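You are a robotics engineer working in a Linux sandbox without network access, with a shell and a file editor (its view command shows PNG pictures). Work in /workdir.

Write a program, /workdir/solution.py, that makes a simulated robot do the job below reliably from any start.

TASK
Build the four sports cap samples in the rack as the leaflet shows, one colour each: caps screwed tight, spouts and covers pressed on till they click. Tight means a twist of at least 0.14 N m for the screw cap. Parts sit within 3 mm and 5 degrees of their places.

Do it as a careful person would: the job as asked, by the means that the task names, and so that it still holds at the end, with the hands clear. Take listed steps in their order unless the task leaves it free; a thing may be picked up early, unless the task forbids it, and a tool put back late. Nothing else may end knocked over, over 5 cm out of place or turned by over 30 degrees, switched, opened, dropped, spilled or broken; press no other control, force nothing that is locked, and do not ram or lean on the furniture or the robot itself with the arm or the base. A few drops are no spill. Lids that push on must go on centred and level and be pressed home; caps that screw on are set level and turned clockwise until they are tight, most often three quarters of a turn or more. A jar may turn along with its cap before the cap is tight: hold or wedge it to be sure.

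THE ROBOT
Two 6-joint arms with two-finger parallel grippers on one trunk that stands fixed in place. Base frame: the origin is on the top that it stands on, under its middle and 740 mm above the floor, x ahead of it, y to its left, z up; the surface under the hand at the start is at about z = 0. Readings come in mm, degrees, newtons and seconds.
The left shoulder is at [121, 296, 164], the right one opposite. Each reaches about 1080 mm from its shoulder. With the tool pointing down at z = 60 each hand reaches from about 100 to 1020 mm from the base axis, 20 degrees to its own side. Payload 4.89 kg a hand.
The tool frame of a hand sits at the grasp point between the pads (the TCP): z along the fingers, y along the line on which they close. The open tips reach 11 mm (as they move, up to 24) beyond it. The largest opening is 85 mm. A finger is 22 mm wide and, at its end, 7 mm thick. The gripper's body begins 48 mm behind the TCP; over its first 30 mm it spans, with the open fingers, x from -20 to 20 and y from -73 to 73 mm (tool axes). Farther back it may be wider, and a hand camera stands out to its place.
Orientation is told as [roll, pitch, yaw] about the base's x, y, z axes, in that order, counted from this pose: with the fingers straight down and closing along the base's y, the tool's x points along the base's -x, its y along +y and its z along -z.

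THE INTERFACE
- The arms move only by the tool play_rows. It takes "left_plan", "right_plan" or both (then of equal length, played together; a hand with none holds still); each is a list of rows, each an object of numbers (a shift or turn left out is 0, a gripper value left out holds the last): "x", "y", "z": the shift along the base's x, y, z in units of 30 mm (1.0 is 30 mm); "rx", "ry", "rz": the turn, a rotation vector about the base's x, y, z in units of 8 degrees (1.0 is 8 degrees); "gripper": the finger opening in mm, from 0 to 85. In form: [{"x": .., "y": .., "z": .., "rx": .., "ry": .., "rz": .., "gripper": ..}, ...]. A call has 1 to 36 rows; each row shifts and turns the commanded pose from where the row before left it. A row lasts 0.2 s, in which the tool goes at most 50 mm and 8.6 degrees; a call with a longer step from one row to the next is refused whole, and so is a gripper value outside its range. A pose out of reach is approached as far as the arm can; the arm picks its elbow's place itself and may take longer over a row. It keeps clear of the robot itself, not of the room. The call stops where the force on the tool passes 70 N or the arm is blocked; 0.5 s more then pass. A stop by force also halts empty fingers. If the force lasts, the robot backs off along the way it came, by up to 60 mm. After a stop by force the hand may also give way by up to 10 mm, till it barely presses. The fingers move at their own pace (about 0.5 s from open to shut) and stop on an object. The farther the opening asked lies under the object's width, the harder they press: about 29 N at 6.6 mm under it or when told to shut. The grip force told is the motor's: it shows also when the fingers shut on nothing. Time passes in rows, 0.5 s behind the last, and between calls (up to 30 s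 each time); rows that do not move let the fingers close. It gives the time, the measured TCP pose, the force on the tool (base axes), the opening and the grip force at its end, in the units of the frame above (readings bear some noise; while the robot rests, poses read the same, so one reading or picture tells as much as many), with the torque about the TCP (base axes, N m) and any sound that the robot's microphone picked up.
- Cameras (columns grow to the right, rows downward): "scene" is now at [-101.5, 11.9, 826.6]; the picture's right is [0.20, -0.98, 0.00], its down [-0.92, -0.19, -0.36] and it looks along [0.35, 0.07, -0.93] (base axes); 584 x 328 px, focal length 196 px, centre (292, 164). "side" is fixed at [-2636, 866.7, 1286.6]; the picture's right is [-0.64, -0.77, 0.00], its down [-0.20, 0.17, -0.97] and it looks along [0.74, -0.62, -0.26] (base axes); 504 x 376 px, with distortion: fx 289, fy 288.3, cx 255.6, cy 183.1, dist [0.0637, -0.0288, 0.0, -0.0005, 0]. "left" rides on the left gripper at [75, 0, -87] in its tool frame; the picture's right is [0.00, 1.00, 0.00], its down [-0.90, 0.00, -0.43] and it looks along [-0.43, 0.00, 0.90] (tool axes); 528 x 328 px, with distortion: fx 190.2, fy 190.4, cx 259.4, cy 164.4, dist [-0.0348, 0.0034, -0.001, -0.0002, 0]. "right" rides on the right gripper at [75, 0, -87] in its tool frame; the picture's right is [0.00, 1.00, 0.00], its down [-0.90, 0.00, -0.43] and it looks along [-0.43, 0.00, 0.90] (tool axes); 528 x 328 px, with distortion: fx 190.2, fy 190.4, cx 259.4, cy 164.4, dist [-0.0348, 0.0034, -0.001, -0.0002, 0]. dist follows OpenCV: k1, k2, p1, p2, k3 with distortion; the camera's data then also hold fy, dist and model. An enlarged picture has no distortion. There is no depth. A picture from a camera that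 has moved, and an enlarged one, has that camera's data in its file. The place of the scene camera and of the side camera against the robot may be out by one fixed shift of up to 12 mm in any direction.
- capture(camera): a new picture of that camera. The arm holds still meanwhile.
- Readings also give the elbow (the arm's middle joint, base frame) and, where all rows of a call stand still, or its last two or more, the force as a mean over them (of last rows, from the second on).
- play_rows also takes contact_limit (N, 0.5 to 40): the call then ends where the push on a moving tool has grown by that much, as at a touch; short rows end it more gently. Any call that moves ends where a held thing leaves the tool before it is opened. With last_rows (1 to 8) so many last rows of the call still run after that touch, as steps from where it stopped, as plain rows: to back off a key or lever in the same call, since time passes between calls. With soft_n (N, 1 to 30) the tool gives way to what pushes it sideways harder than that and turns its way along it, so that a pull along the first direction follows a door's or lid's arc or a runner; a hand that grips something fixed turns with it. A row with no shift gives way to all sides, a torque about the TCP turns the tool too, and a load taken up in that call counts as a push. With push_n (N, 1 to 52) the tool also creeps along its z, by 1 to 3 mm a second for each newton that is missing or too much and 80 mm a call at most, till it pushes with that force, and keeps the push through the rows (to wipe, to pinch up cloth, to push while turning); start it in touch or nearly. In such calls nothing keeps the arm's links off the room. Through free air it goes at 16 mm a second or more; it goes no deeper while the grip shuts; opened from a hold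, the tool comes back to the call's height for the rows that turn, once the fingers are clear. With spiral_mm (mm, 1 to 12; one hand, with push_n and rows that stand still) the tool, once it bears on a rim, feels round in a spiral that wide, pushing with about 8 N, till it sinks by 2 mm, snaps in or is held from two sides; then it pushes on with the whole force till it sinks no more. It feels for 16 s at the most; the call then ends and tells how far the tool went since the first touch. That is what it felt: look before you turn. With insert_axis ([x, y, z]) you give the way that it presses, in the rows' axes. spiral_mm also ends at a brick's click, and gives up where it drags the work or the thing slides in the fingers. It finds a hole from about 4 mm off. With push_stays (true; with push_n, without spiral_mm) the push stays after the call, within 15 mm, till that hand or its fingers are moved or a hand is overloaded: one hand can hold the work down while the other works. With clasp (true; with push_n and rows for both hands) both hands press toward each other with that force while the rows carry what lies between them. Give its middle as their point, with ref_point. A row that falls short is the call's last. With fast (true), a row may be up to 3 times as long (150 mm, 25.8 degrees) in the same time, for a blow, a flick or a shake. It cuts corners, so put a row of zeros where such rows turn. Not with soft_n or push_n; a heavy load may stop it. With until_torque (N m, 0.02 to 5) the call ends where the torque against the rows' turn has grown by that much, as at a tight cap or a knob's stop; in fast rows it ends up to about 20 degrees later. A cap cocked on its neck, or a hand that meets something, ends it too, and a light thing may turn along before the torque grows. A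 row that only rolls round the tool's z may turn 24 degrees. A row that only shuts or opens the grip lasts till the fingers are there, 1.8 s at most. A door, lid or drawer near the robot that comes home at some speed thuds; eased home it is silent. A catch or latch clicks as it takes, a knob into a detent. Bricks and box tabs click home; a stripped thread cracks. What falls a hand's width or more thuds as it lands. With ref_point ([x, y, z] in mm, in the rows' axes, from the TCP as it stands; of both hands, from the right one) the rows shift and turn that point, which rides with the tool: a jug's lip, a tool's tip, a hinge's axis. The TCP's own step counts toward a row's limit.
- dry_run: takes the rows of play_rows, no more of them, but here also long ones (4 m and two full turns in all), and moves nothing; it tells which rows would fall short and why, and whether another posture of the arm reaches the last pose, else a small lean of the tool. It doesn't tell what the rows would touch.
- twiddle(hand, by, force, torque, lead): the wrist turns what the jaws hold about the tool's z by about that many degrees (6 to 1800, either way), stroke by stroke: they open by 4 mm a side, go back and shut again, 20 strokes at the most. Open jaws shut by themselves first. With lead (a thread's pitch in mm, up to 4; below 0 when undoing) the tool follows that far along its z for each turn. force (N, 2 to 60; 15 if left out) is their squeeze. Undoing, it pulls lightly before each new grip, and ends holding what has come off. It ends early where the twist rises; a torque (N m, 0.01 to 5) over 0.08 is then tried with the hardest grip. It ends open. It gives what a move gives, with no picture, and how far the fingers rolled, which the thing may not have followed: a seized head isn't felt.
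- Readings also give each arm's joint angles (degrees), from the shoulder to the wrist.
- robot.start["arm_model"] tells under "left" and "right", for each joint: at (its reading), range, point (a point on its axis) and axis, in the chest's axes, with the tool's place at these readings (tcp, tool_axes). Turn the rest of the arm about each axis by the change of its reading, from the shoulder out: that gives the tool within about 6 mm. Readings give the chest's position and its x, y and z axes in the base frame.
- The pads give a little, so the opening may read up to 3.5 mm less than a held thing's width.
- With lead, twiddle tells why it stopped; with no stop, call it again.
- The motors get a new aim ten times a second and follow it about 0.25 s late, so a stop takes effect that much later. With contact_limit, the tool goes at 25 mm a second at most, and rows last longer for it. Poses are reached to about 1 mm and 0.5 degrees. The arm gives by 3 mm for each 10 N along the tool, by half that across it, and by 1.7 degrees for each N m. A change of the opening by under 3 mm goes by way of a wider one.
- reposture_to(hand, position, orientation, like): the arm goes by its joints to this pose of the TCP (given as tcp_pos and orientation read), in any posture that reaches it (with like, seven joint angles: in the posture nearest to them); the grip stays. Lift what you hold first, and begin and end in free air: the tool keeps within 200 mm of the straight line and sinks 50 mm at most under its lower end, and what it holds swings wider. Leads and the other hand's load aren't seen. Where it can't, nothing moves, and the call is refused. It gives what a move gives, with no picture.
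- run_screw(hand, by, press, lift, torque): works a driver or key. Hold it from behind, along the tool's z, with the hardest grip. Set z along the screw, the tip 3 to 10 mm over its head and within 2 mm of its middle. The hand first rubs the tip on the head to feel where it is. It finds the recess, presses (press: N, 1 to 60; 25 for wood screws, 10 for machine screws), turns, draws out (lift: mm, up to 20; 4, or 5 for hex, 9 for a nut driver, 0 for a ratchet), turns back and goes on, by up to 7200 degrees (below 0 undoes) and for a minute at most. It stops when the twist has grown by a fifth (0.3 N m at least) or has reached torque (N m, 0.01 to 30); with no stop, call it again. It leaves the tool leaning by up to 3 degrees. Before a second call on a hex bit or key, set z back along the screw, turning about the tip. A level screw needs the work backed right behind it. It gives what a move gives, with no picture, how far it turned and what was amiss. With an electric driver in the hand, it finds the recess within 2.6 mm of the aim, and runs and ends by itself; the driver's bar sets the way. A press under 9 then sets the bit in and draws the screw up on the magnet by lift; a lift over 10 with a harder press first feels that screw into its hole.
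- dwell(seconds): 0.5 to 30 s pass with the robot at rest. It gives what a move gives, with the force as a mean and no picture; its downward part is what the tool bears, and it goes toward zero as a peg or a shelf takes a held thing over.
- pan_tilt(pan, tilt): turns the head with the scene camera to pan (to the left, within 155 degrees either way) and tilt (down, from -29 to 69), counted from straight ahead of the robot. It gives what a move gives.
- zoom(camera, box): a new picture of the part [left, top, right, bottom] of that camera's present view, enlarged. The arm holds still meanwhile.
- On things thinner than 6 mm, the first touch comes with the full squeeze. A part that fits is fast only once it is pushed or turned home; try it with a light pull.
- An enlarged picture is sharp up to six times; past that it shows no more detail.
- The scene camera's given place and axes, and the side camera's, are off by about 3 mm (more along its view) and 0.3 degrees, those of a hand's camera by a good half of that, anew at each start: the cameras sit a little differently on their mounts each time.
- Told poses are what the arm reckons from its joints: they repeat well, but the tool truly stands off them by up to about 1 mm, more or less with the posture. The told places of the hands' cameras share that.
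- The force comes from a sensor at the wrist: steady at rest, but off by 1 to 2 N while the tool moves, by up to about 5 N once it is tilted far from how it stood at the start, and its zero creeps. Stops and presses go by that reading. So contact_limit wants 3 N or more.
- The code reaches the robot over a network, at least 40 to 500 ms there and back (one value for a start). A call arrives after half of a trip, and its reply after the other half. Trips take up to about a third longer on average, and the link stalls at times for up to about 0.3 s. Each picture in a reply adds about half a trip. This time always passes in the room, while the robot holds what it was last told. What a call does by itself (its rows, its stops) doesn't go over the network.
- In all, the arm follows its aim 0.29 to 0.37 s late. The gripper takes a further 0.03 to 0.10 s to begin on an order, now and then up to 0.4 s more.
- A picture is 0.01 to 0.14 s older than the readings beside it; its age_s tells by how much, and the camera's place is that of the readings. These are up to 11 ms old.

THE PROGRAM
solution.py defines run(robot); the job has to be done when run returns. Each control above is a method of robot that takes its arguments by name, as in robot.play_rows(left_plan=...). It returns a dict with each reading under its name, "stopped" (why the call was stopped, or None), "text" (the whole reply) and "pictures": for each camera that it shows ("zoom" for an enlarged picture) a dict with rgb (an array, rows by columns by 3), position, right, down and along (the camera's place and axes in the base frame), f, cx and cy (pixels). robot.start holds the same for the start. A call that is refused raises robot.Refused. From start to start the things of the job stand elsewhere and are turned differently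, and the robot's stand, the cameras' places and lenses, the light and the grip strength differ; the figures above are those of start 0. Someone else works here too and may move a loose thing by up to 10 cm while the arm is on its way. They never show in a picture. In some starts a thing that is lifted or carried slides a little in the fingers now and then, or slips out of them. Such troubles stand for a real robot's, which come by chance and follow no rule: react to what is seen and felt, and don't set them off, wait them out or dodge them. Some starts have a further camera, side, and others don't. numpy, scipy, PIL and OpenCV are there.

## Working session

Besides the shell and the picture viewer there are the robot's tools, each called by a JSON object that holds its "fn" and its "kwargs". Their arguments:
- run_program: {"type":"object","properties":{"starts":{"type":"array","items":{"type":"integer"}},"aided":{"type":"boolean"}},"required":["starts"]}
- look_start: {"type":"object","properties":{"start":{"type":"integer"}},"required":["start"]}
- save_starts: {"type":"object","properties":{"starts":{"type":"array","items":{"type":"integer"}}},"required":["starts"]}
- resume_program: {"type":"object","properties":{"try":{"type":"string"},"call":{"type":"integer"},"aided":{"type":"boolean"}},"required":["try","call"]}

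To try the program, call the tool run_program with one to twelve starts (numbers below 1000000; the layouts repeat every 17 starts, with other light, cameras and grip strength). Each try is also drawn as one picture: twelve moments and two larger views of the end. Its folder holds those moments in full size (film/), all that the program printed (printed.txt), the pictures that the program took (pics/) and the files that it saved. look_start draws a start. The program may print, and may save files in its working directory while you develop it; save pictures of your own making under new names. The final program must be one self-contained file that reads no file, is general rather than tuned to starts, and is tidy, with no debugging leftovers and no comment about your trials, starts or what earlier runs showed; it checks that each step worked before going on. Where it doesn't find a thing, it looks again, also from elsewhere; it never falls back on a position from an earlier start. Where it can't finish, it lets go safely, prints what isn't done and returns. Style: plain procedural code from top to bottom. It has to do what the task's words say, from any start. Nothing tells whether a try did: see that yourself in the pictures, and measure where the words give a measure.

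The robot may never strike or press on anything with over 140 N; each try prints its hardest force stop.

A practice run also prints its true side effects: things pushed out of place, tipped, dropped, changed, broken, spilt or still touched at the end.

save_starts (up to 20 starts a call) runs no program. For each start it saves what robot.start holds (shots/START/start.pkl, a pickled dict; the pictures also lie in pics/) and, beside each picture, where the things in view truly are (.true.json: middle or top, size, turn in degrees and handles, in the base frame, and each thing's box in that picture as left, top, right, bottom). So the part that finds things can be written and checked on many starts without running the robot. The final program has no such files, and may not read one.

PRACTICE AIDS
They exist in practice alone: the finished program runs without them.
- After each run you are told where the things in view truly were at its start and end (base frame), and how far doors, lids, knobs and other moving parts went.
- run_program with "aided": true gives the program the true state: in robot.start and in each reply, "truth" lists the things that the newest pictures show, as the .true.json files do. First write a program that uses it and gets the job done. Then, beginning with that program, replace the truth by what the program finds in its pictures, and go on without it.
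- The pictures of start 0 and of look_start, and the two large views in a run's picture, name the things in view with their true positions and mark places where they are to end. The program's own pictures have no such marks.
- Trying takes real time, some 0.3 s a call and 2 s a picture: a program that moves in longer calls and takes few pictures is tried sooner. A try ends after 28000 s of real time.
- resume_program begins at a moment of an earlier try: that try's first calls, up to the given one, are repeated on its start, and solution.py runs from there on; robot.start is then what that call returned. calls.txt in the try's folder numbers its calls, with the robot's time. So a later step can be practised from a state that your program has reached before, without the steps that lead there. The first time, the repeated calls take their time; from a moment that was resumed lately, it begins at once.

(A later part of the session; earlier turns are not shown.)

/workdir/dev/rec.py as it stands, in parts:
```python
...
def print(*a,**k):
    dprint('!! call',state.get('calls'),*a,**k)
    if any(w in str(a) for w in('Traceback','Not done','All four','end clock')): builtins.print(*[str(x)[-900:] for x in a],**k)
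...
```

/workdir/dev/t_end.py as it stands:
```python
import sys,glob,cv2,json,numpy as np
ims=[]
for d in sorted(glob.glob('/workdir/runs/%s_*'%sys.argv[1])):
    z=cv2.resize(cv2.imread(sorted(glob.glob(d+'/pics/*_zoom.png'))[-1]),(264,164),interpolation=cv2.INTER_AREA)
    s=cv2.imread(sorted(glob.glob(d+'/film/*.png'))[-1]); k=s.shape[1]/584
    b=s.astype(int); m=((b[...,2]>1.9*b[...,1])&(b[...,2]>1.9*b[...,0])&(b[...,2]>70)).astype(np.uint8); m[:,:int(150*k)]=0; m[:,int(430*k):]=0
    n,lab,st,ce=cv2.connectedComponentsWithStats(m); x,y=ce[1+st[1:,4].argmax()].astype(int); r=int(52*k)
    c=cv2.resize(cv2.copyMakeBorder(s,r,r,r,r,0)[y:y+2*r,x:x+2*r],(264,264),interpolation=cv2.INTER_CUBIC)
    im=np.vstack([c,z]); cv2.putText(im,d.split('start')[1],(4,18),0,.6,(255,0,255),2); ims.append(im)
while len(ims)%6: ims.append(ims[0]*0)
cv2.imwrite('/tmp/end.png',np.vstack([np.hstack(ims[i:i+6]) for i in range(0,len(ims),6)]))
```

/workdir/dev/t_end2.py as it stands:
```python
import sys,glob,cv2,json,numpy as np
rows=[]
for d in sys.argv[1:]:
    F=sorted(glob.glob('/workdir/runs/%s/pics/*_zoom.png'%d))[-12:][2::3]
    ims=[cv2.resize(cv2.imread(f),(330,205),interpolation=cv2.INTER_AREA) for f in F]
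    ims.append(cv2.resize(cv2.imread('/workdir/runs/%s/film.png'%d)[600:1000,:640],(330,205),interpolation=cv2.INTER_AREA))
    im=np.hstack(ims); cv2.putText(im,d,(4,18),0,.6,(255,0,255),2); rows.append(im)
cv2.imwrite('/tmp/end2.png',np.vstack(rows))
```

{"fn": "run_program", "kwargs": {"starts": [695001,285608,827450,400462,886952,770253,938556,825337,727453,591544,33334,937277]}}

```text
start 695001: the program ran to its end; ended at 1057 s after 497 calls; force stops 0; side effects: none; picture: runs/048_start695001/film.png
truly, at the start (base frame, mm): sample rack middle [243.0, 203.0, 21.0], turned 7.0 degrees; preform middle [420.0, 387.0, 24.0], turned -73.0 degrees; preform middle [391.0, 484.0, 24.0], turned -73.0 degrees; preform middle [434.0, 340.0, 24.0], turned -73.0 degrees; preform middle [405.0, 436.0, 24.0], turned -73.0 degrees; screw cap middle [374.0, 116.0, 17.0], turned -6.0 degrees; dust cover middle [421.0, 246.0, 12.0], turned -83.0 degrees; spout middle [522.0, -19.0, 9.0], turned 97.0 degrees; screw cap middle [398.0, -354.0, 17.0], turned -137.0 degrees; spout middle [401.0, -150.0, 9.0], turned -44.0 degrees; leaflet middle [645.0, 221.0, 133.0], turned -87.0 degrees; preform cradle middle [414.0, 412.0, 12.0], turned -73.0 degrees
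truly, at the end (base frame, mm): sample rack middle [244.0, 204.0, 21.0], turned 7.0 degrees; preform middle [145.0, 191.0, 55.0], turned -45.0 degrees; preform middle [211.0, 200.0, 55.0], turned 45.0 degrees; preform middle [277.0, 208.0, 55.0], turned 119.0 degrees; preform middle [342.0, 215.0, 55.0], turned 143.0 degrees; screw cap middle [145.0, 191.0, 102.0], turned 84.0 degrees; dust cover middle [145.0, 191.0, 116.0], turned -55.0 degrees; screw cap middle [211.0, 200.0, 102.0], turned 121.0 degrees; dust cover middle [211.0, 199.0, 116.0], turned -76.0 degrees; screw cap middle [277.0, 208.0, 102.0], turned -167.0 degrees; spout middle [277.0, 208.0, 113.0], turned 54.0 degrees; dust cover middle [277.0, 208.0, 116.0], turned -34.0 degrees; screw cap middle [342.0, 215.0, 102.0], turned -66.0 degrees; spout middle [342.0, 215.0, 113.0], turned -158.0 degrees
grey spout: stopped in row 8 (left hand): the held thing left the tool; the commanded pose is now the measured one
All four samples are built.

start 285608: the program ran to its end; ended at 987 s after 470 calls; force stops 0; side effects: none; picture: runs/048_start285608/film.png
truly, at the start (base frame, mm): sample rack middle [371.0, 213.0, 21.0], turned -37.0 degrees; preform middle [266.0, 428.0, 24.0], turned -58.0 degrees; preform middle [292.0, 385.0, 24.0], turned -58.0 degrees; preform middle [239.0, 471.0, 24.0], turned -58.0 degrees; screw cap middle [172.0, -171.0, 17.0], turned 93.0 degrees; spout middle [411.0, -146.0, 9.0], turned 24.0 degrees; dust cover middle [214.0, 62.0, 12.0], turned -179.0 degrees; screw cap middle [322.0, -22.0, 17.0], turned 7.0 degrees; dust cover middle [42.0, -112.0, 12.0], turned -148.0 degrees; screw cap middle [188.0, 206.0, 17.0], turned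 1.0 degrees; dust cover middle [453.0, 29.0, 12.0], turned -7.0 degrees; screw cap middle [160.0, 79.0, 17.0], turned 112.0 degrees; dust cover middle [347.0, -207.0, 12.0], turned 46.0 degrees; leaflet middle [643.0, 103.0, 133.0], turned -97.0 degrees
truly, at the end (base frame, mm): sample rack middle [369.0, 215.0, 21.0], turned -37.0 degrees; preform middle [289.0, 274.0, 55.0], turned 93.0 degrees; preform middle [342.0, 236.0, 55.0], turned 124.0 degrees; preform middle [395.0, 195.0, 55.0], turned -170.0 degrees; preform middle [448.0, 156.0, 55.0], turned -54.0 degrees; screw cap middle [289.0, 274.0, 102.0], turned -153.0 degrees; spout middle [289.0, 274.0, 113.0], turned 97.0 degrees; dust cover middle [289.0, 274.0, 116.0], turned 173.0 degrees; screw cap middle [342.0, 236.0, 102.0], turned 117.0 degrees; dust cover middle [342.0, 236.0, 116.0], turned 44.0 degrees; screw cap middle [395.0, 195.0, 102.0], turned -114.0 degrees; dust cover middle [395.0, 195.0, 116.0], turned 36.0 degrees; screw cap middle [448.0, 156.0, 102.0], turned -91.0 degrees; dust cover middle [448.0, 156.0, 116.0], turned 78.0 degrees
All four samples are built.

start 827450: the program ran to its end; ended at 1025 s after 483 calls; force stops 0; side effects: none; picture: runs/048_start827450/film.png
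truly, at the start (base frame, mm): sample rack middle [310.0, 13.0, 21.0], turned -90.0 degrees; preform middle [277.0, 362.0, 24.0], turned -85.0 degrees; preform middle [269.0, 463.0, 24.0], turned -85.0 degrees; preform middle [281.0, 312.0, 24.0], turned -85.0 degrees; preform middle [273.0, 413.0, 24.0], turned -85.0 degrees; screw cap middle [230.0, -10.0, 17.0], turned 122.0 degrees; spout middle [422.0, -275.0, 9.0], turned -35.0 degrees; dust cover middle [236.0, 119.0, 12.0], turned -124.0 degrees; dust cover middle [222.0, -83.0, 12.0], turned -70.0 degrees; screw cap middle [276.0, -471.0, 17.0], turned -152.0 degrees; spout middle [377.0, 13.0, 9.0], turned 100.0 degrees; dust cover middle [233.0, -402.0, 12.0], turned 64.0 degrees; screw cap middle [125.0, 43.0, 17.0], turned -46.0 degrees; spout middle [351.0, -271.0, 9.0], turned 176.0 degrees; dust cover middle [380.0, -133.0, 12.0], turned 158.0 degrees; leaflet middle [599.0, 122.0, 133.0], turned -82.0 degrees
truly, at the end (base frame, mm): sample rack middle [310.0, 12.0, 21.0], turned -90.0 degrees; preform middle [310.0, 45.0, 55.0], turned 137.0 degrees; preform middle [310.0, -21.0, 55.0], turned 77.0 degrees; preform middle [310.0, -87.0, 55.0], turned 78.0 degrees; screw cap middle [311.0, 111.0, 102.0], turned -9.0 degrees; spout middle [311.0, 111.0, 113.0], turned 15.0 degrees; dust cover middle [311.0, 111.0, 116.0], turned -144.0 degrees; screw cap middle [310.0, 45.0, 102.0], turned 120.0 degrees; dust cover middle [310.0, 45.0, 116.0], turned -101.0 degrees; screw cap middle [310.0, -21.0, 102.0], turned -18.0 degrees; spout middle [310.0, -21.0, 113.0], turned 71.0 degrees; dust cover middle [310.0, -21.0, 116.0], turned -166.0 degrees; screw cap middle [310.0, -87.0, 102.0], turned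 104.0 degrees; spout middle [310.0, -87.0, 113.0], turned 176.0 degrees; dust cover middle [310.0, -87.0, 116.0], turned -162.0 degrees
All four samples are built.

start 400462: the program ran to its end; ended at 880 s after 435 calls; force stops 0; side effects: none; picture: runs/048_start400462/film.png
truly, at the start (base frame, mm): sample rack middle [285.0, 13.0, 21.0], turned 86.0 degrees; preform middle [206.0, 258.0, 24.0], turned -101.0 degrees; preform middle [225.0, 357.0, 24.0], turned -101.0 degrees; preform middle [197.0, 209.0, 24.0], turned -101.0 degrees; preform middle [215.0, 308.0, 24.0], turned -101.0 degrees; screw cap middle [566.0, -234.0, 17.0], turned -75.0 degrees; dust cover middle [483.0, -87.0, 12.0], turned 19.0 degrees; screw cap middle [309.0, -375.0, 17.0], turned -66.0 degrees; spout middle [443.0, 78.0, 9.0], turned 36.0 degrees; dust cover middle [448.0, -265.0, 12.0], turned -157.0 degrees; screw cap middle [370.0, -61.0, 17.0], turned -170.0 degrees; spout middle [384.0, 99.0, 9.0], turned -33.0 degrees; dust cover middle [404.0, 0.0, 12.0], turned 156.0 degrees; screw cap middle [191.0, -9.0, 17.0], turned 71.0 degrees; dust cover middle [448.0, -325.0, 12.0], turned -157.0 degrees; leaflet middle [635.0, 89.0, 133.0], turned -88.0 degrees
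truly, at the end (base frame, mm): sample rack middle [285.0, 14.0, 21.0], turned 86.0 degrees; preform middle [283.0, -19.0, 55.0], turned 134.0 degrees; preform middle [287.0, 46.0, 55.0], turned 160.0 degrees; preform middle [292.0, 112.0, 55.0], turned 160.0 degrees; screw cap middle [279.0, -85.0, 102.0], turned -115.0 degrees; dust cover middle [279.0, -85.0, 116.0], turned 54.0 degrees; spout middle [283.0, -19.0, 113.0], turned -39.0 degrees; dust cover middle [283.0, -19.0, 116.0], turned 59.0 degrees; screw cap middle [287.0, 46.0, 102.0], turned 3.0 degrees; spout middle [287.0, 46.0, 113.0], turned -77.0 degrees; dust cover middle [287.0, 46.0, 116.0], turned -167.0 degrees; screw cap middle [292.0, 112.0, 102.0], turned -124.0 degrees; dust cover middle [292.0, 112.0, 116.0], turned 80.0 degrees
All four samples are built.

start 886952: the program ran to its end; ended at 1226 s after 508 calls; force stops 0; side effects: none; picture: runs/048_start886952/film.png
truly, at the start (base frame, mm): sample rack middle [263.0, 267.0, 21.0], turned 3.0 degrees; preform middle [354.0, 437.0, 24.0], turned -56.0 degrees; preform middle [382.0, 395.0, 24.0], turned -56.0 degrees; preform middle [325.0, 479.0, 24.0], turned -56.0 degrees; screw cap middle [19.0, -173.0, 17.0], turned -93.0 degrees; spout middle [191.0, -324.0, 9.0], turned 167.0 degrees; dust cover middle [228.0, 138.0, 12.0], turned -131.0 degrees; screw cap middle [417.0, -112.0, 17.0], turned 115.0 degrees; spout middle [279.0, -133.0, 9.0], turned 125.0 degrees; dust cover middle [302.0, 108.0, 12.0], turned 71.0 degrees; screw cap middle [379.0, 134.0, 17.0], turned -45.0 degrees; spout middle [149.0, 47.0, 9.0], turned -137.0 degrees; dust cover middle [362.0, -232.0, 12.0], turned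 129.0 degrees; screw cap middle [71.0, -80.0, 17.0], turned 49.0 degrees; spout middle [376.0, 58.0, 9.0], turned -142.0 degrees; dust cover middle [247.0, -200.0, 12.0], turned -127.0 degrees
truly, at the end (base frame, mm): sample rack middle [264.0, 268.0, 21.0], turned 3.0 degrees; preform middle [165.0, 263.0, 55.0], turned -17.0 degrees; preform middle [231.0, 266.0, 55.0], turned -11.0 degrees; preform middle [297.0, 269.0, 55.0], turned 124.0 degrees; preform middle [363.0, 273.0, 55.0], turned 127.0 degrees; screw cap middle [165.0, 263.0, 102.0], turned 164.0 degrees; dust cover middle [165.0, 263.0, 116.0], turned -58.0 degrees; screw cap middle [231.0, 266.0, 102.0], turned -68.0 degrees; dust cover middle [231.0, 266.0, 116.0], turned 153.0 degrees; screw cap middle [297.0, 269.0, 102.0], turned 83.0 degrees; dust cover middle [297.0, 269.0, 116.0], turned -88.0 degrees; screw cap middle [363.0, 273.0, 102.0], turned 113.0 degrees; spout middle [363.0, 273.0, 113.0], turned -80.0 degrees; dust cover middle [363.0, 273.0, 116.0], turned -72.0 degrees
grey spout: it had slid in the fingers
All four samples are built.

start 770253: the program ran to its end; ended at 1025 s after 511 calls; force stops 0; side effects: none; picture: runs/048_start770253/film.png
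truly, at the start (base frame, mm): sample rack middle [118.0, 186.0, 21.0], turned -13.0 degrees; preform middle [270.0, 347.0, 24.0], turned -105.0 degrees; preform middle [296.0, 444.0, 24.0], turned -105.0 degrees; preform middle [257.0, 298.0, 24.0], turned -105.0 degrees; preform middle [283.0, 396.0, 24.0], turned -105.0 degrees; screw cap middle [386.0, -98.0, 17.0], turned 77.0 degrees; spout middle [326.0, -300.0, 9.0], turned -43.0 degrees; dust cover middle [272.0, 45.0, 12.0], turned -68.0 degrees; screw cap middle [222.0, -347.0, 17.0], turned -154.0 degrees; spout middle [385.0, 57.0, 9.0], turned -61.0 degrees; dust cover middle [181.0, -78.0, 12.0], turned -126.0 degrees; screw cap middle [257.0, -34.0, 17.0], turned 123.0 degrees; spout middle [343.0, 66.0, 9.0], turned 102.0 degrees; dust cover middle [43.0, -107.0, 12.0], turned -49.0 degrees; screw cap middle [386.0, -232.0, 17.0], turned 17.0 degrees; dust cover middle [104.0, -61.0, 12.0], turned -7.0 degrees
truly, at the end (base frame, mm): sample rack middle [115.0, 188.0, 21.0], turned -13.0 degrees; preform middle [19.0, 210.0, 55.0], turned -56.0 degrees; preform middle [83.0, 195.0, 55.0], turned -61.0 degrees; preform middle [147.0, 181.0, 55.0], turned 122.0 degrees; preform middle [211.0, 166.0, 55.0], turned 93.0 degrees; screw cap middle [19.0, 210.0, 102.0], turned -162.0 degrees; dust cover middle [19.0, 210.0, 116.0], turned 7.0 degrees; screw cap middle [83.0, 195.0, 102.0], turned -19.0 degrees; spout middle [83.0, 195.0, 113.0], turned 56.0 degrees; dust cover middle [83.0, 195.0, 116.0], turned 11.0 degrees; screw cap middle [147.0, 181.0, 102.0], turned 146.0 degrees; spout middle [147.0, 181.0, 113.0], turned 8.0 degrees; dust cover middle [147.0, 181.0, 116.0], turned 179.0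 degrees; screw cap middle [211.0, 166.0, 102.0], turned 118.0 degrees; dust cover middle [211.0, 166.0, 116.0], turned -40.0 degrees
red cap: the fingers did not get it
red cap: things are not where they were
All four samples are built.

start 938556: the program ran to its end; ended at 1045 s after 446 calls; force stops 0; side effects: none; picture: runs/048_start938556/film.png
truly, at the start (base frame, mm): sample rack middle [359.0, 180.0, 21.0], turned -111.0 degrees; preform middle [256.0, 462.0, 24.0], turned -69.0 degrees; preform middle [220.0, 556.0, 24.0], turned -69.0 degrees; preform middle [273.0, 415.0, 24.0], turned -69.0 degrees; preform middle [238.0, 510.0, 24.0], turned -69.0 degrees; dust cover middle [353.0, -120.0, 12.0], turned -49.0 degrees; spout middle [478.0, -148.0, 9.0], turned 9.0 degrees; dust cover middle [303.0, -1.0, 12.0], turned -134.0 degrees; screw cap middle [342.0, -64.0, 17.0], turned -7.0 degrees; dust cover middle [426.0, -92.0, 12.0], turned -68.0 degrees; leaflet middle [613.0, 133.0, 133.0], turned -90.0 degrees; preform cradle middle [248.0, 486.0, 12.0], turned -69.0 degrees
truly, at the end (base frame, mm): sample rack middle [359.0, 181.0, 21.0], turned -111.0 degrees; preform middle [393.0, 273.0, 55.0], turned -169.0 degrees; preform middle [371.0, 211.0, 55.0], turned 147.0 degrees; preform middle [347.0, 150.0, 55.0], turned 177.0 degrees; preform middle [324.0, 87.0, 55.0], turned 26.0 degrees; screw cap middle [393.0, 273.0, 102.0], turned -157.0 degrees; dust cover middle [393.0, 273.0, 116.0], turned 97.0 degrees; screw cap middle [371.0, 211.0, 102.0], turned -7.0 degrees; dust cover middle [371.0, 211.0, 116.0], turned -20.0 degrees; spout middle [347.0, 150.0, 113.0], turned -120.0 degrees; dust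 cover middle [347.0, 150.0, 116.0], turned -174.0 degrees; screw cap middle [324.0, 87.0, 102.0], turned 138.0 degrees; dust cover middle [324.0, 87.0, 116.0], turned -17.0 degrees
All four samples are built.

start 825337: the program ran to its end; ended at 995 s after 458 calls; force stops 0; side effects: none; picture: runs/048_start825337/film.png
truly, at the start (base frame, mm): sample rack middle [300.0, 0.0, 21.0], turned -90.0 degrees; preform middle [334.0, 301.0, 24.0], turned -86.0 degrees; preform middle [326.0, 402.0, 24.0], turned -86.0 degrees; preform middle [338.0, 251.0, 24.0], turned -86.0 degrees; preform middle [330.0, 352.0, 24.0], turned -86.0 degrees; screw cap middle [273.0, -390.0, 17.0], turned 83.0 degrees; spout middle [287.0, -441.0, 9.0], turned 75.0 degrees; dust cover middle [392.0, -36.0, 12.0], turned 179.0 degrees; screw cap middle [162.0, -112.0, 17.0], turned 166.0 degrees; spout middle [106.0, -230.0, 9.0], turned -82.0 degrees; screw cap middle [295.0, -269.0, 17.0], turned -122.0 degrees; spout middle [157.0, -52.0, 9.0], turned 97.0 degrees; dust cover middle [220.0, 59.0, 12.0], turned 144.0 degrees; screw cap middle [217.0, -201.0, 17.0], turned 47.0 degrees; spout middle [288.0, -202.0, 9.0], turned 6.0 degrees; dust cover middle [350.0, -326.0, 12.0], turned 66.0 degrees
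truly, at the end (base frame, mm): sample rack middle [300.0, 4.0, 21.0], turned -90.0 degrees; preform middle [300.0, 104.0, 55.0], turned 130.0 degrees; preform middle [300.0, 38.0, 55.0], turned 135.0 degrees; preform middle [299.0, -29.0, 55.0], turned 7.0 degrees; preform middle [299.0, -95.0, 55.0], turned 70.0 degrees; screw cap middle [300.0, 104.0, 102.0], turned -147.0 degrees; dust cover middle [300.0, 104.0, 116.0], turned -111.0 degrees; screw cap middle [300.0, 38.0, 102.0], turned -70.0 degrees; dust cover middle [300.0, 38.0, 116.0], turned -4.0 degrees; screw cap middle [300.0, -29.0, 102.0], turned 14.0 degrees; dust cover middle [300.0, -29.0, 116.0], turned -166.0 degrees; screw cap middle [299.0, -95.0, 102.0], turned 16.0 degrees; spout middle [299.0, -95.0, 113.0], turned -45.0 degrees; dust cover middle [299.0, -95.0, 116.0], turned -74.0 degrees
All four samples are built.

start 727453: the program ran to its end; ended at 1229 s after 527 calls; force stops 0; side effects: none; picture: runs/048_start727453/film.png
truly, at the start (base frame, mm): sample rack middle [413.0, 169.0, 21.0], turned 88.0 degrees; preform middle [204.0, 159.0, 24.0], turned -59.0 degrees; preform middle [230.0, 116.0, 24.0], turned -59.0 degrees; leaflet middle [579.0, -105.0, 133.0], turned -84.0 degrees
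truly, at the end (base frame, mm): sample rack middle [412.0, 169.0, 21.0], turned 88.0 degrees; preform middle [408.0, 71.0, 55.0], turned 1.0 degrees; preform middle [410.0, 136.0, 55.0], turned -21.0 degrees; preform middle [413.0, 203.0, 55.0], turned 15.0 degrees; preform middle [414.0, 268.0, 55.0], turned -171.0 degrees; screw cap middle [408.0, 71.0, 102.0], turned 147.0 degrees; screw cap middle [410.0, 136.0, 102.0], turned -15.0 degrees; dust cover middle [410.0, 136.0, 116.0], turned -180.0 degrees; screw cap middle [413.0, 203.0, 102.0], turned -93.0 degrees; dust cover middle [413.0, 203.0, 116.0], turned -58.0 degrees; screw cap middle [414.0, 268.0, 102.0], turned -83.0 degrees; dust cover middle [414.0, 268.0, 116.0], turned 69.0 degrees
red cap: stopped in row 6 (right hand): the held thing left the tool; the commanded pose is now the measured one
grey cap: it had slid in the fingers
yellow cap: it had slid in the fingers
All four samples are built.

start 591544: the program ran to its end; ended at 995 s after 489 calls; force stops 0; side effects: none; picture: runs/048_start591544/film.png
truly, at the start (base frame, mm): sample rack middle [140.0, 130.0, 21.0], turned 169.0 degrees; preform middle [260.0, 314.0, 24.0], turned -62.0 degrees; preform middle [212.0, 404.0, 24.0], turned -62.0 degrees; preform middle [283.0, 270.0, 24.0], turned -62.0 degrees; preform middle [236.0, 359.0, 24.0], turned -62.0 degrees; screw cap middle [311.0, -1.0, 17.0], turned 0.0 degrees; spout middle [331.0, -65.0, 9.0], turned 13.0 degrees; dust cover middle [470.0, 32.0, 12.0], turned -163.0 degrees; screw cap middle [394.0, -100.0, 17.0], turned -48.0 degrees; spout middle [180.0, -57.0, 9.0], turned 137.0 degrees; dust cover middle [381.0, -333.0, 12.0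], turned -39.0 degrees; screw cap middle [74.0, -160.0, 17.0], turned 67.0 degrees; dust cover middle [395.0, 10.0, 12.0], turned 7.0 degrees; screw cap middle [87.0, -69.0, 17.0], turned 66.0 degrees; spout middle [209.0, -303.0, 9.0], turned -39.0 degrees; leaflet middle [634.0, 49.0, 133.0], turned -89.0 degrees
truly, at the end (base frame, mm): sample rack middle [133.0, 132.0, 21.0], turned 170.0 degrees; preform middle [230.0, 114.0, 55.0], turned 154.0 degrees; preform middle [166.0, 126.0, 55.0], turned 95.0 degrees; preform middle [101.0, 138.0, 55.0], turned 46.0 degrees; preform middle [36.0, 150.0, 55.0], turned -94.0 degrees; screw cap middle [230.0, 114.0, 102.0], turned -12.0 degrees; spout middle [230.0, 114.0, 113.0], turned -8.0 degrees; dust cover middle [230.0, 114.0, 116.0], turned 97.0 degrees; screw cap middle [166.0, 126.0, 102.0], turned 49.0 degrees; dust cover middle [166.0, 126.0, 116.0], turned -178.0 degrees; screw cap middle [101.0, 138.0, 102.0], turned -41.0 degrees; dust cover middle [101.0, 138.0, 116.0], turned -124.0 degrees; screw cap middle [36.0, 150.0, 102.0], turned 21.0 degrees; dust cover middle [36.0, 150.0, 116.0], turned 156.0 degrees
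grey cap: stopped in row 15 (left hand): the held thing left the tool; the commanded pose is now the measured one
All four samples are built.

start 33334: the program ran to its end; ended at 992 s after 480 calls; force stops 0; side effects: none; picture: runs/048_start33334/film.png
truly, at the start (base frame, mm): sample rack middle [227.0, 64.0, 21.0], turned -91.0 degrees; preform middle [379.0, 388.0, 24.0], turned -63.0 degrees; preform middle [333.0, 477.0, 24.0], turned -63.0 degrees; preform middle [402.0, 343.0, 24.0], turned -63.0 degrees; preform middle [356.0, 433.0, 24.0], turned -63.0 degrees; screw cap middle [340.0, 88.0, 17.0], turned -6.0 degrees; dust cover middle [285.0, -120.0, 12.0], turned 109.0 degrees; screw cap middle [150.0, -198.0, 17.0], turned 93.0 degrees; spout middle [334.0, 195.0, 9.0], turned 113.0 degrees; dust cover middle [397.0, 2.0, 12.0], turned -37.0 degrees; screw cap middle [41.0, -233.0, 17.0], turned -93.0 degrees; dust cover middle [272.0, -178.0, 12.0], turned 118.0 degrees; screw cap middle [301.0, -47.0, 17.0], turned -171.0 degrees; dust cover middle [291.0, 31.0, 12.0], turned 87.0 degrees; leaflet middle [551.0, 3.0, 133.0], turned -89.0 degrees; preform cradle middle [369.0, 411.0, 12.0], turned -63.0 degrees
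truly, at the end (base frame, mm): sample rack middle [226.0, 64.0, 21.0], turned -91.0 degrees; preform middle [229.0, 164.0, 55.0], turned 138.0 degrees; preform middle [227.0, 97.0, 55.0], turned 134.0 degrees; preform middle [225.0, 31.0, 55.0], turned 77.0 degrees; preform middle [224.0, -35.0, 55.0], turned 5.0 degrees; screw cap middle [228.0, 164.0, 102.0], turned -65.0 degrees; dust cover middle [228.0, 164.0, 116.0], turned -124.0 degrees; screw cap middle [227.0, 97.0, 102.0], turned -134.0 degrees; dust cover middle [227.0, 97.0, 116.0], turned -86.0 degrees; screw cap middle [225.0, 31.0, 102.0], turned -168.0 degrees; dust cover middle [225.0, 31.0, 116.0], turned 58.0 degrees; screw cap middle [224.0, -35.0, 102.0], turned -66.0 degrees; dust cover middle [224.0, -35.0, 116.0], turned 57.0 degrees
grey cap: stopped in row 15 (left hand): the held thing left the tool; the commanded pose is now the measured one
All four samples are built.

start 937277: the program ran to its end; ended at 938 s after 448 calls; force stops 0; side effects: none; picture: runs/048_start937277/film.png
truly, at the start (base frame, mm): sample rack middle [352.0, 42.0, 21.0], turned -180.0 degrees; preform middle [310.0, 317.0, 24.0], turned -104.0 degrees; preform middle [334.0, 415.0, 24.0], turned -104.0 degrees; preform middle [298.0, 268.0, 24.0], turned -104.0 degrees; preform middle [322.0, 366.0, 24.0], turned -104.0 degrees; screw cap middle [339.0, -301.0, 17.0], turned -66.0 degrees; spout middle [344.0, -196.0, 9.0], turned -24.0 degrees; dust cover middle [489.0, -129.0, 12.0], turned 148.0 degrees; screw cap middle [277.0, -258.0, 17.0], turned 1.0 degrees; dust cover middle [88.0, -86.0, 12.0], turned 174.0 degrees; screw cap middle [483.0, -327.0, 17.0], turned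 131.0 degrees; dust cover middle [179.0, -19.0, 12.0], turned -120.0 degrees; screw cap middle [204.0, -240.0, 17.0], turned -85.0 degrees; spout middle [347.0, -369.0, 9.0], turned 34.0 degrees; dust cover middle [333.0, -57.0, 12.0], turned 162.0 degrees; leaflet middle [660.0, -15.0, 133.0], turned -88.0 degrees
truly, at the end (base frame, mm): sample rack middle [347.0, 42.0, 21.0], turned -180.0 degrees; preform middle [446.0, 43.0, 55.0], turned 163.0 degrees; preform middle [381.0, 43.0, 55.0], turned -125.0 degrees; preform middle [315.0, 42.0, 55.0], turned 141.0 degrees; preform middle [248.0, 42.0, 55.0], turned -17.0 degrees; screw cap middle [446.0, 43.0, 102.0], turned 77.0 degrees; spout middle [446.0, 43.0, 113.0], turned 68.0 degrees; dust cover middle [446.0, 43.0, 116.0], turned -161.0 degrees; screw cap middle [381.0, 43.0, 102.0], turned -121.0 degrees; dust cover middle [381.0, 43.0, 116.0], turned 155.0 degrees; screw cap middle [315.0, 42.0, 102.0], turned 77.0 degrees; dust cover middle [315.0, 42.0, 116.0], turned -150.0 degrees; screw cap middle [248.0, 42.0, 102.0], turned 54.0 degrees; spout middle [248.0, 42.0, 113.0], turned 175.0 degrees; dust cover middle [248.0, 42.0, 116.0], turned -147.0 degrees
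All four samples are built.
```

```bash
cd /workdir; python3 dev/t_end.py 048; python3 dev/t_end2.py 048_start695001 048_start727453; cmp solution.py dev/final_047.py && echo same; grep -nE "open\(|pickle|truth|#DEV|start [0-9]|trial|TODO" solution.py; grep -n "print(" solution.py; python3 - <<'P'
import ast,re
s=open('/workdir/solution.py').read(); t=ast.parse(s)
names=[n.name for n in t.body if isinstance(n,ast.FunctionDef)]+[x.id for n in t.body if isinstance(n,ast.Assign) for x in n.targets if isinstance(x,ast.Name)]
print('unused:',[n for n in names if len(re.findall(r'\b'+n+r'\b',s))<2])
P
```

```text
same
627:        trials = np.stack(np.meshgrid(*[steps] * search), -1).reshape(-1, search)
628:        votes = np.zeros(len(trials))
630:            strength = edge_strength(picture, pixels + np.einsum("tv,pvx->tpx", trials, shifts[:, :search]), normals)
632:        values[:search] += trials[np.argmax(votes)] * spread[:search]
1867:        print(f"{name}: {trouble}")
1946:    print("Not done: " + ", ".join(left_over) if left_over else "All four samples are built.")
unused: []
```

View /tmp/end.png

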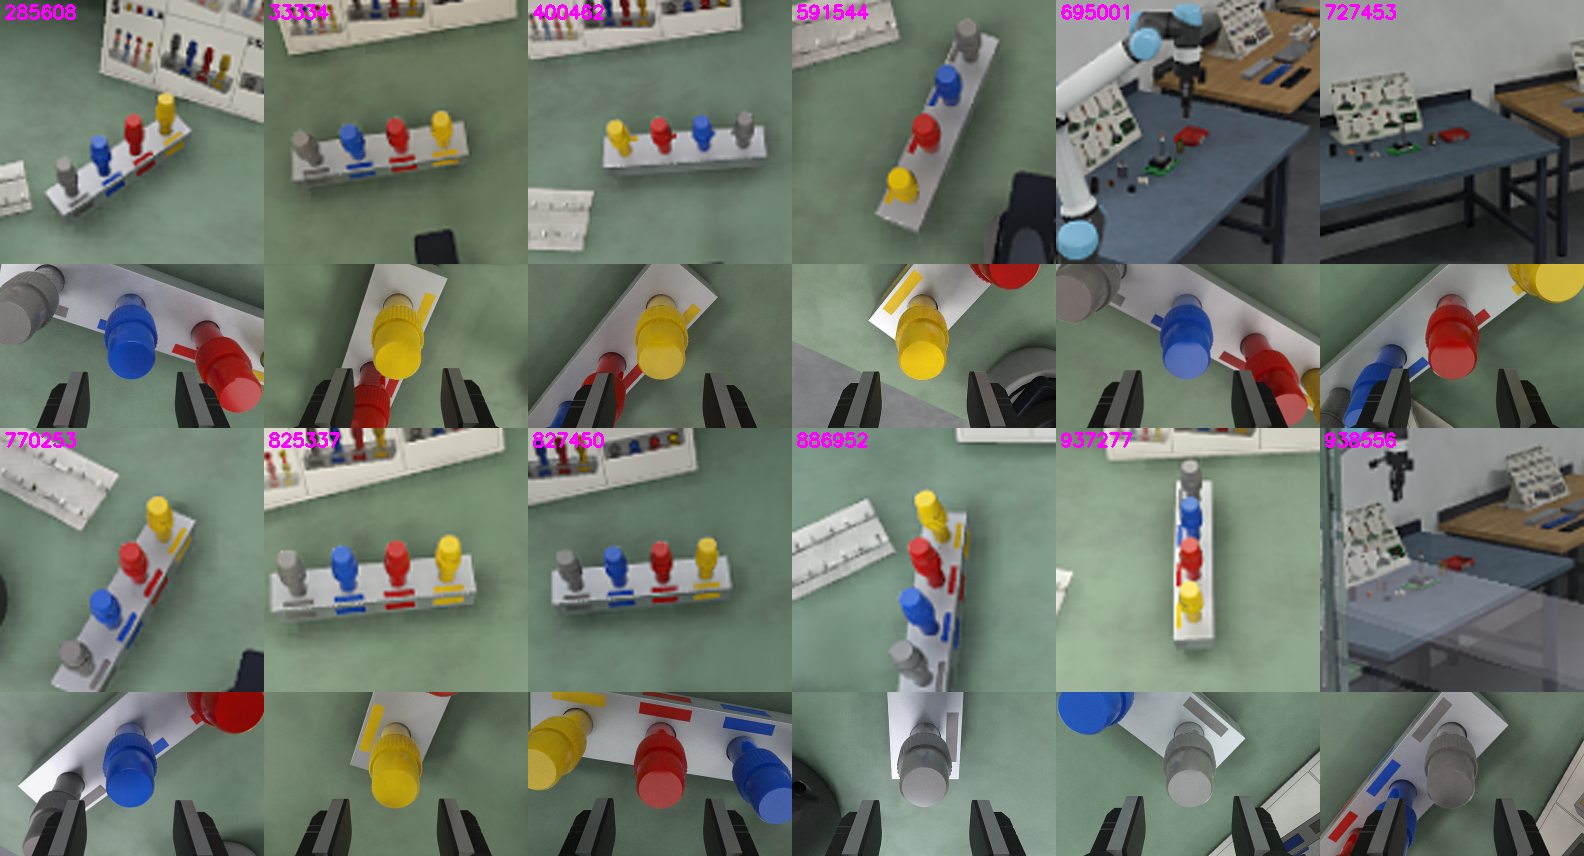

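View /tmp/end2.png

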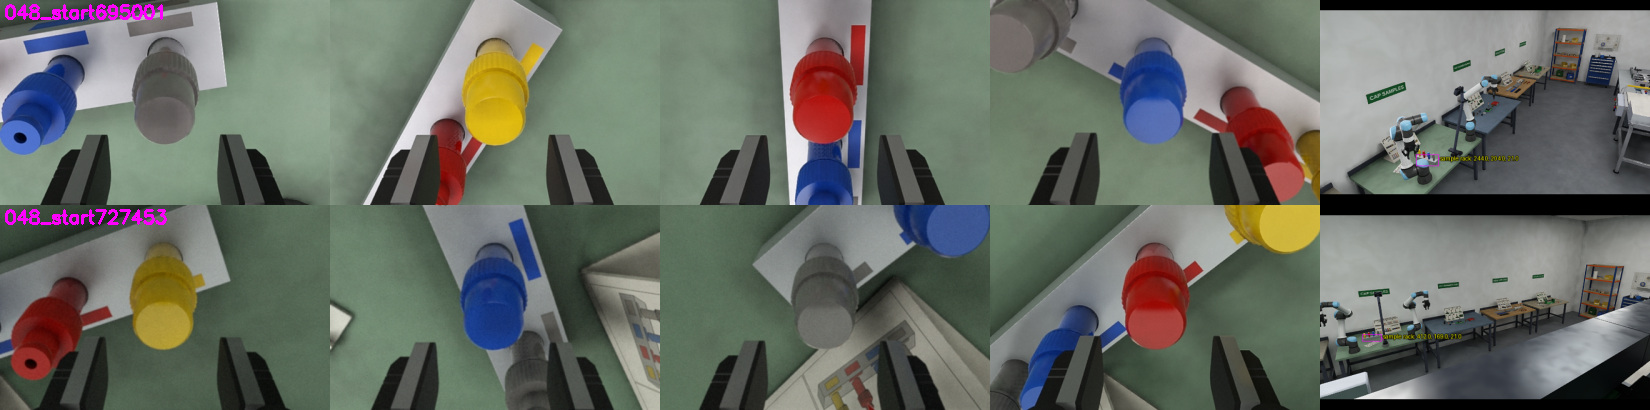

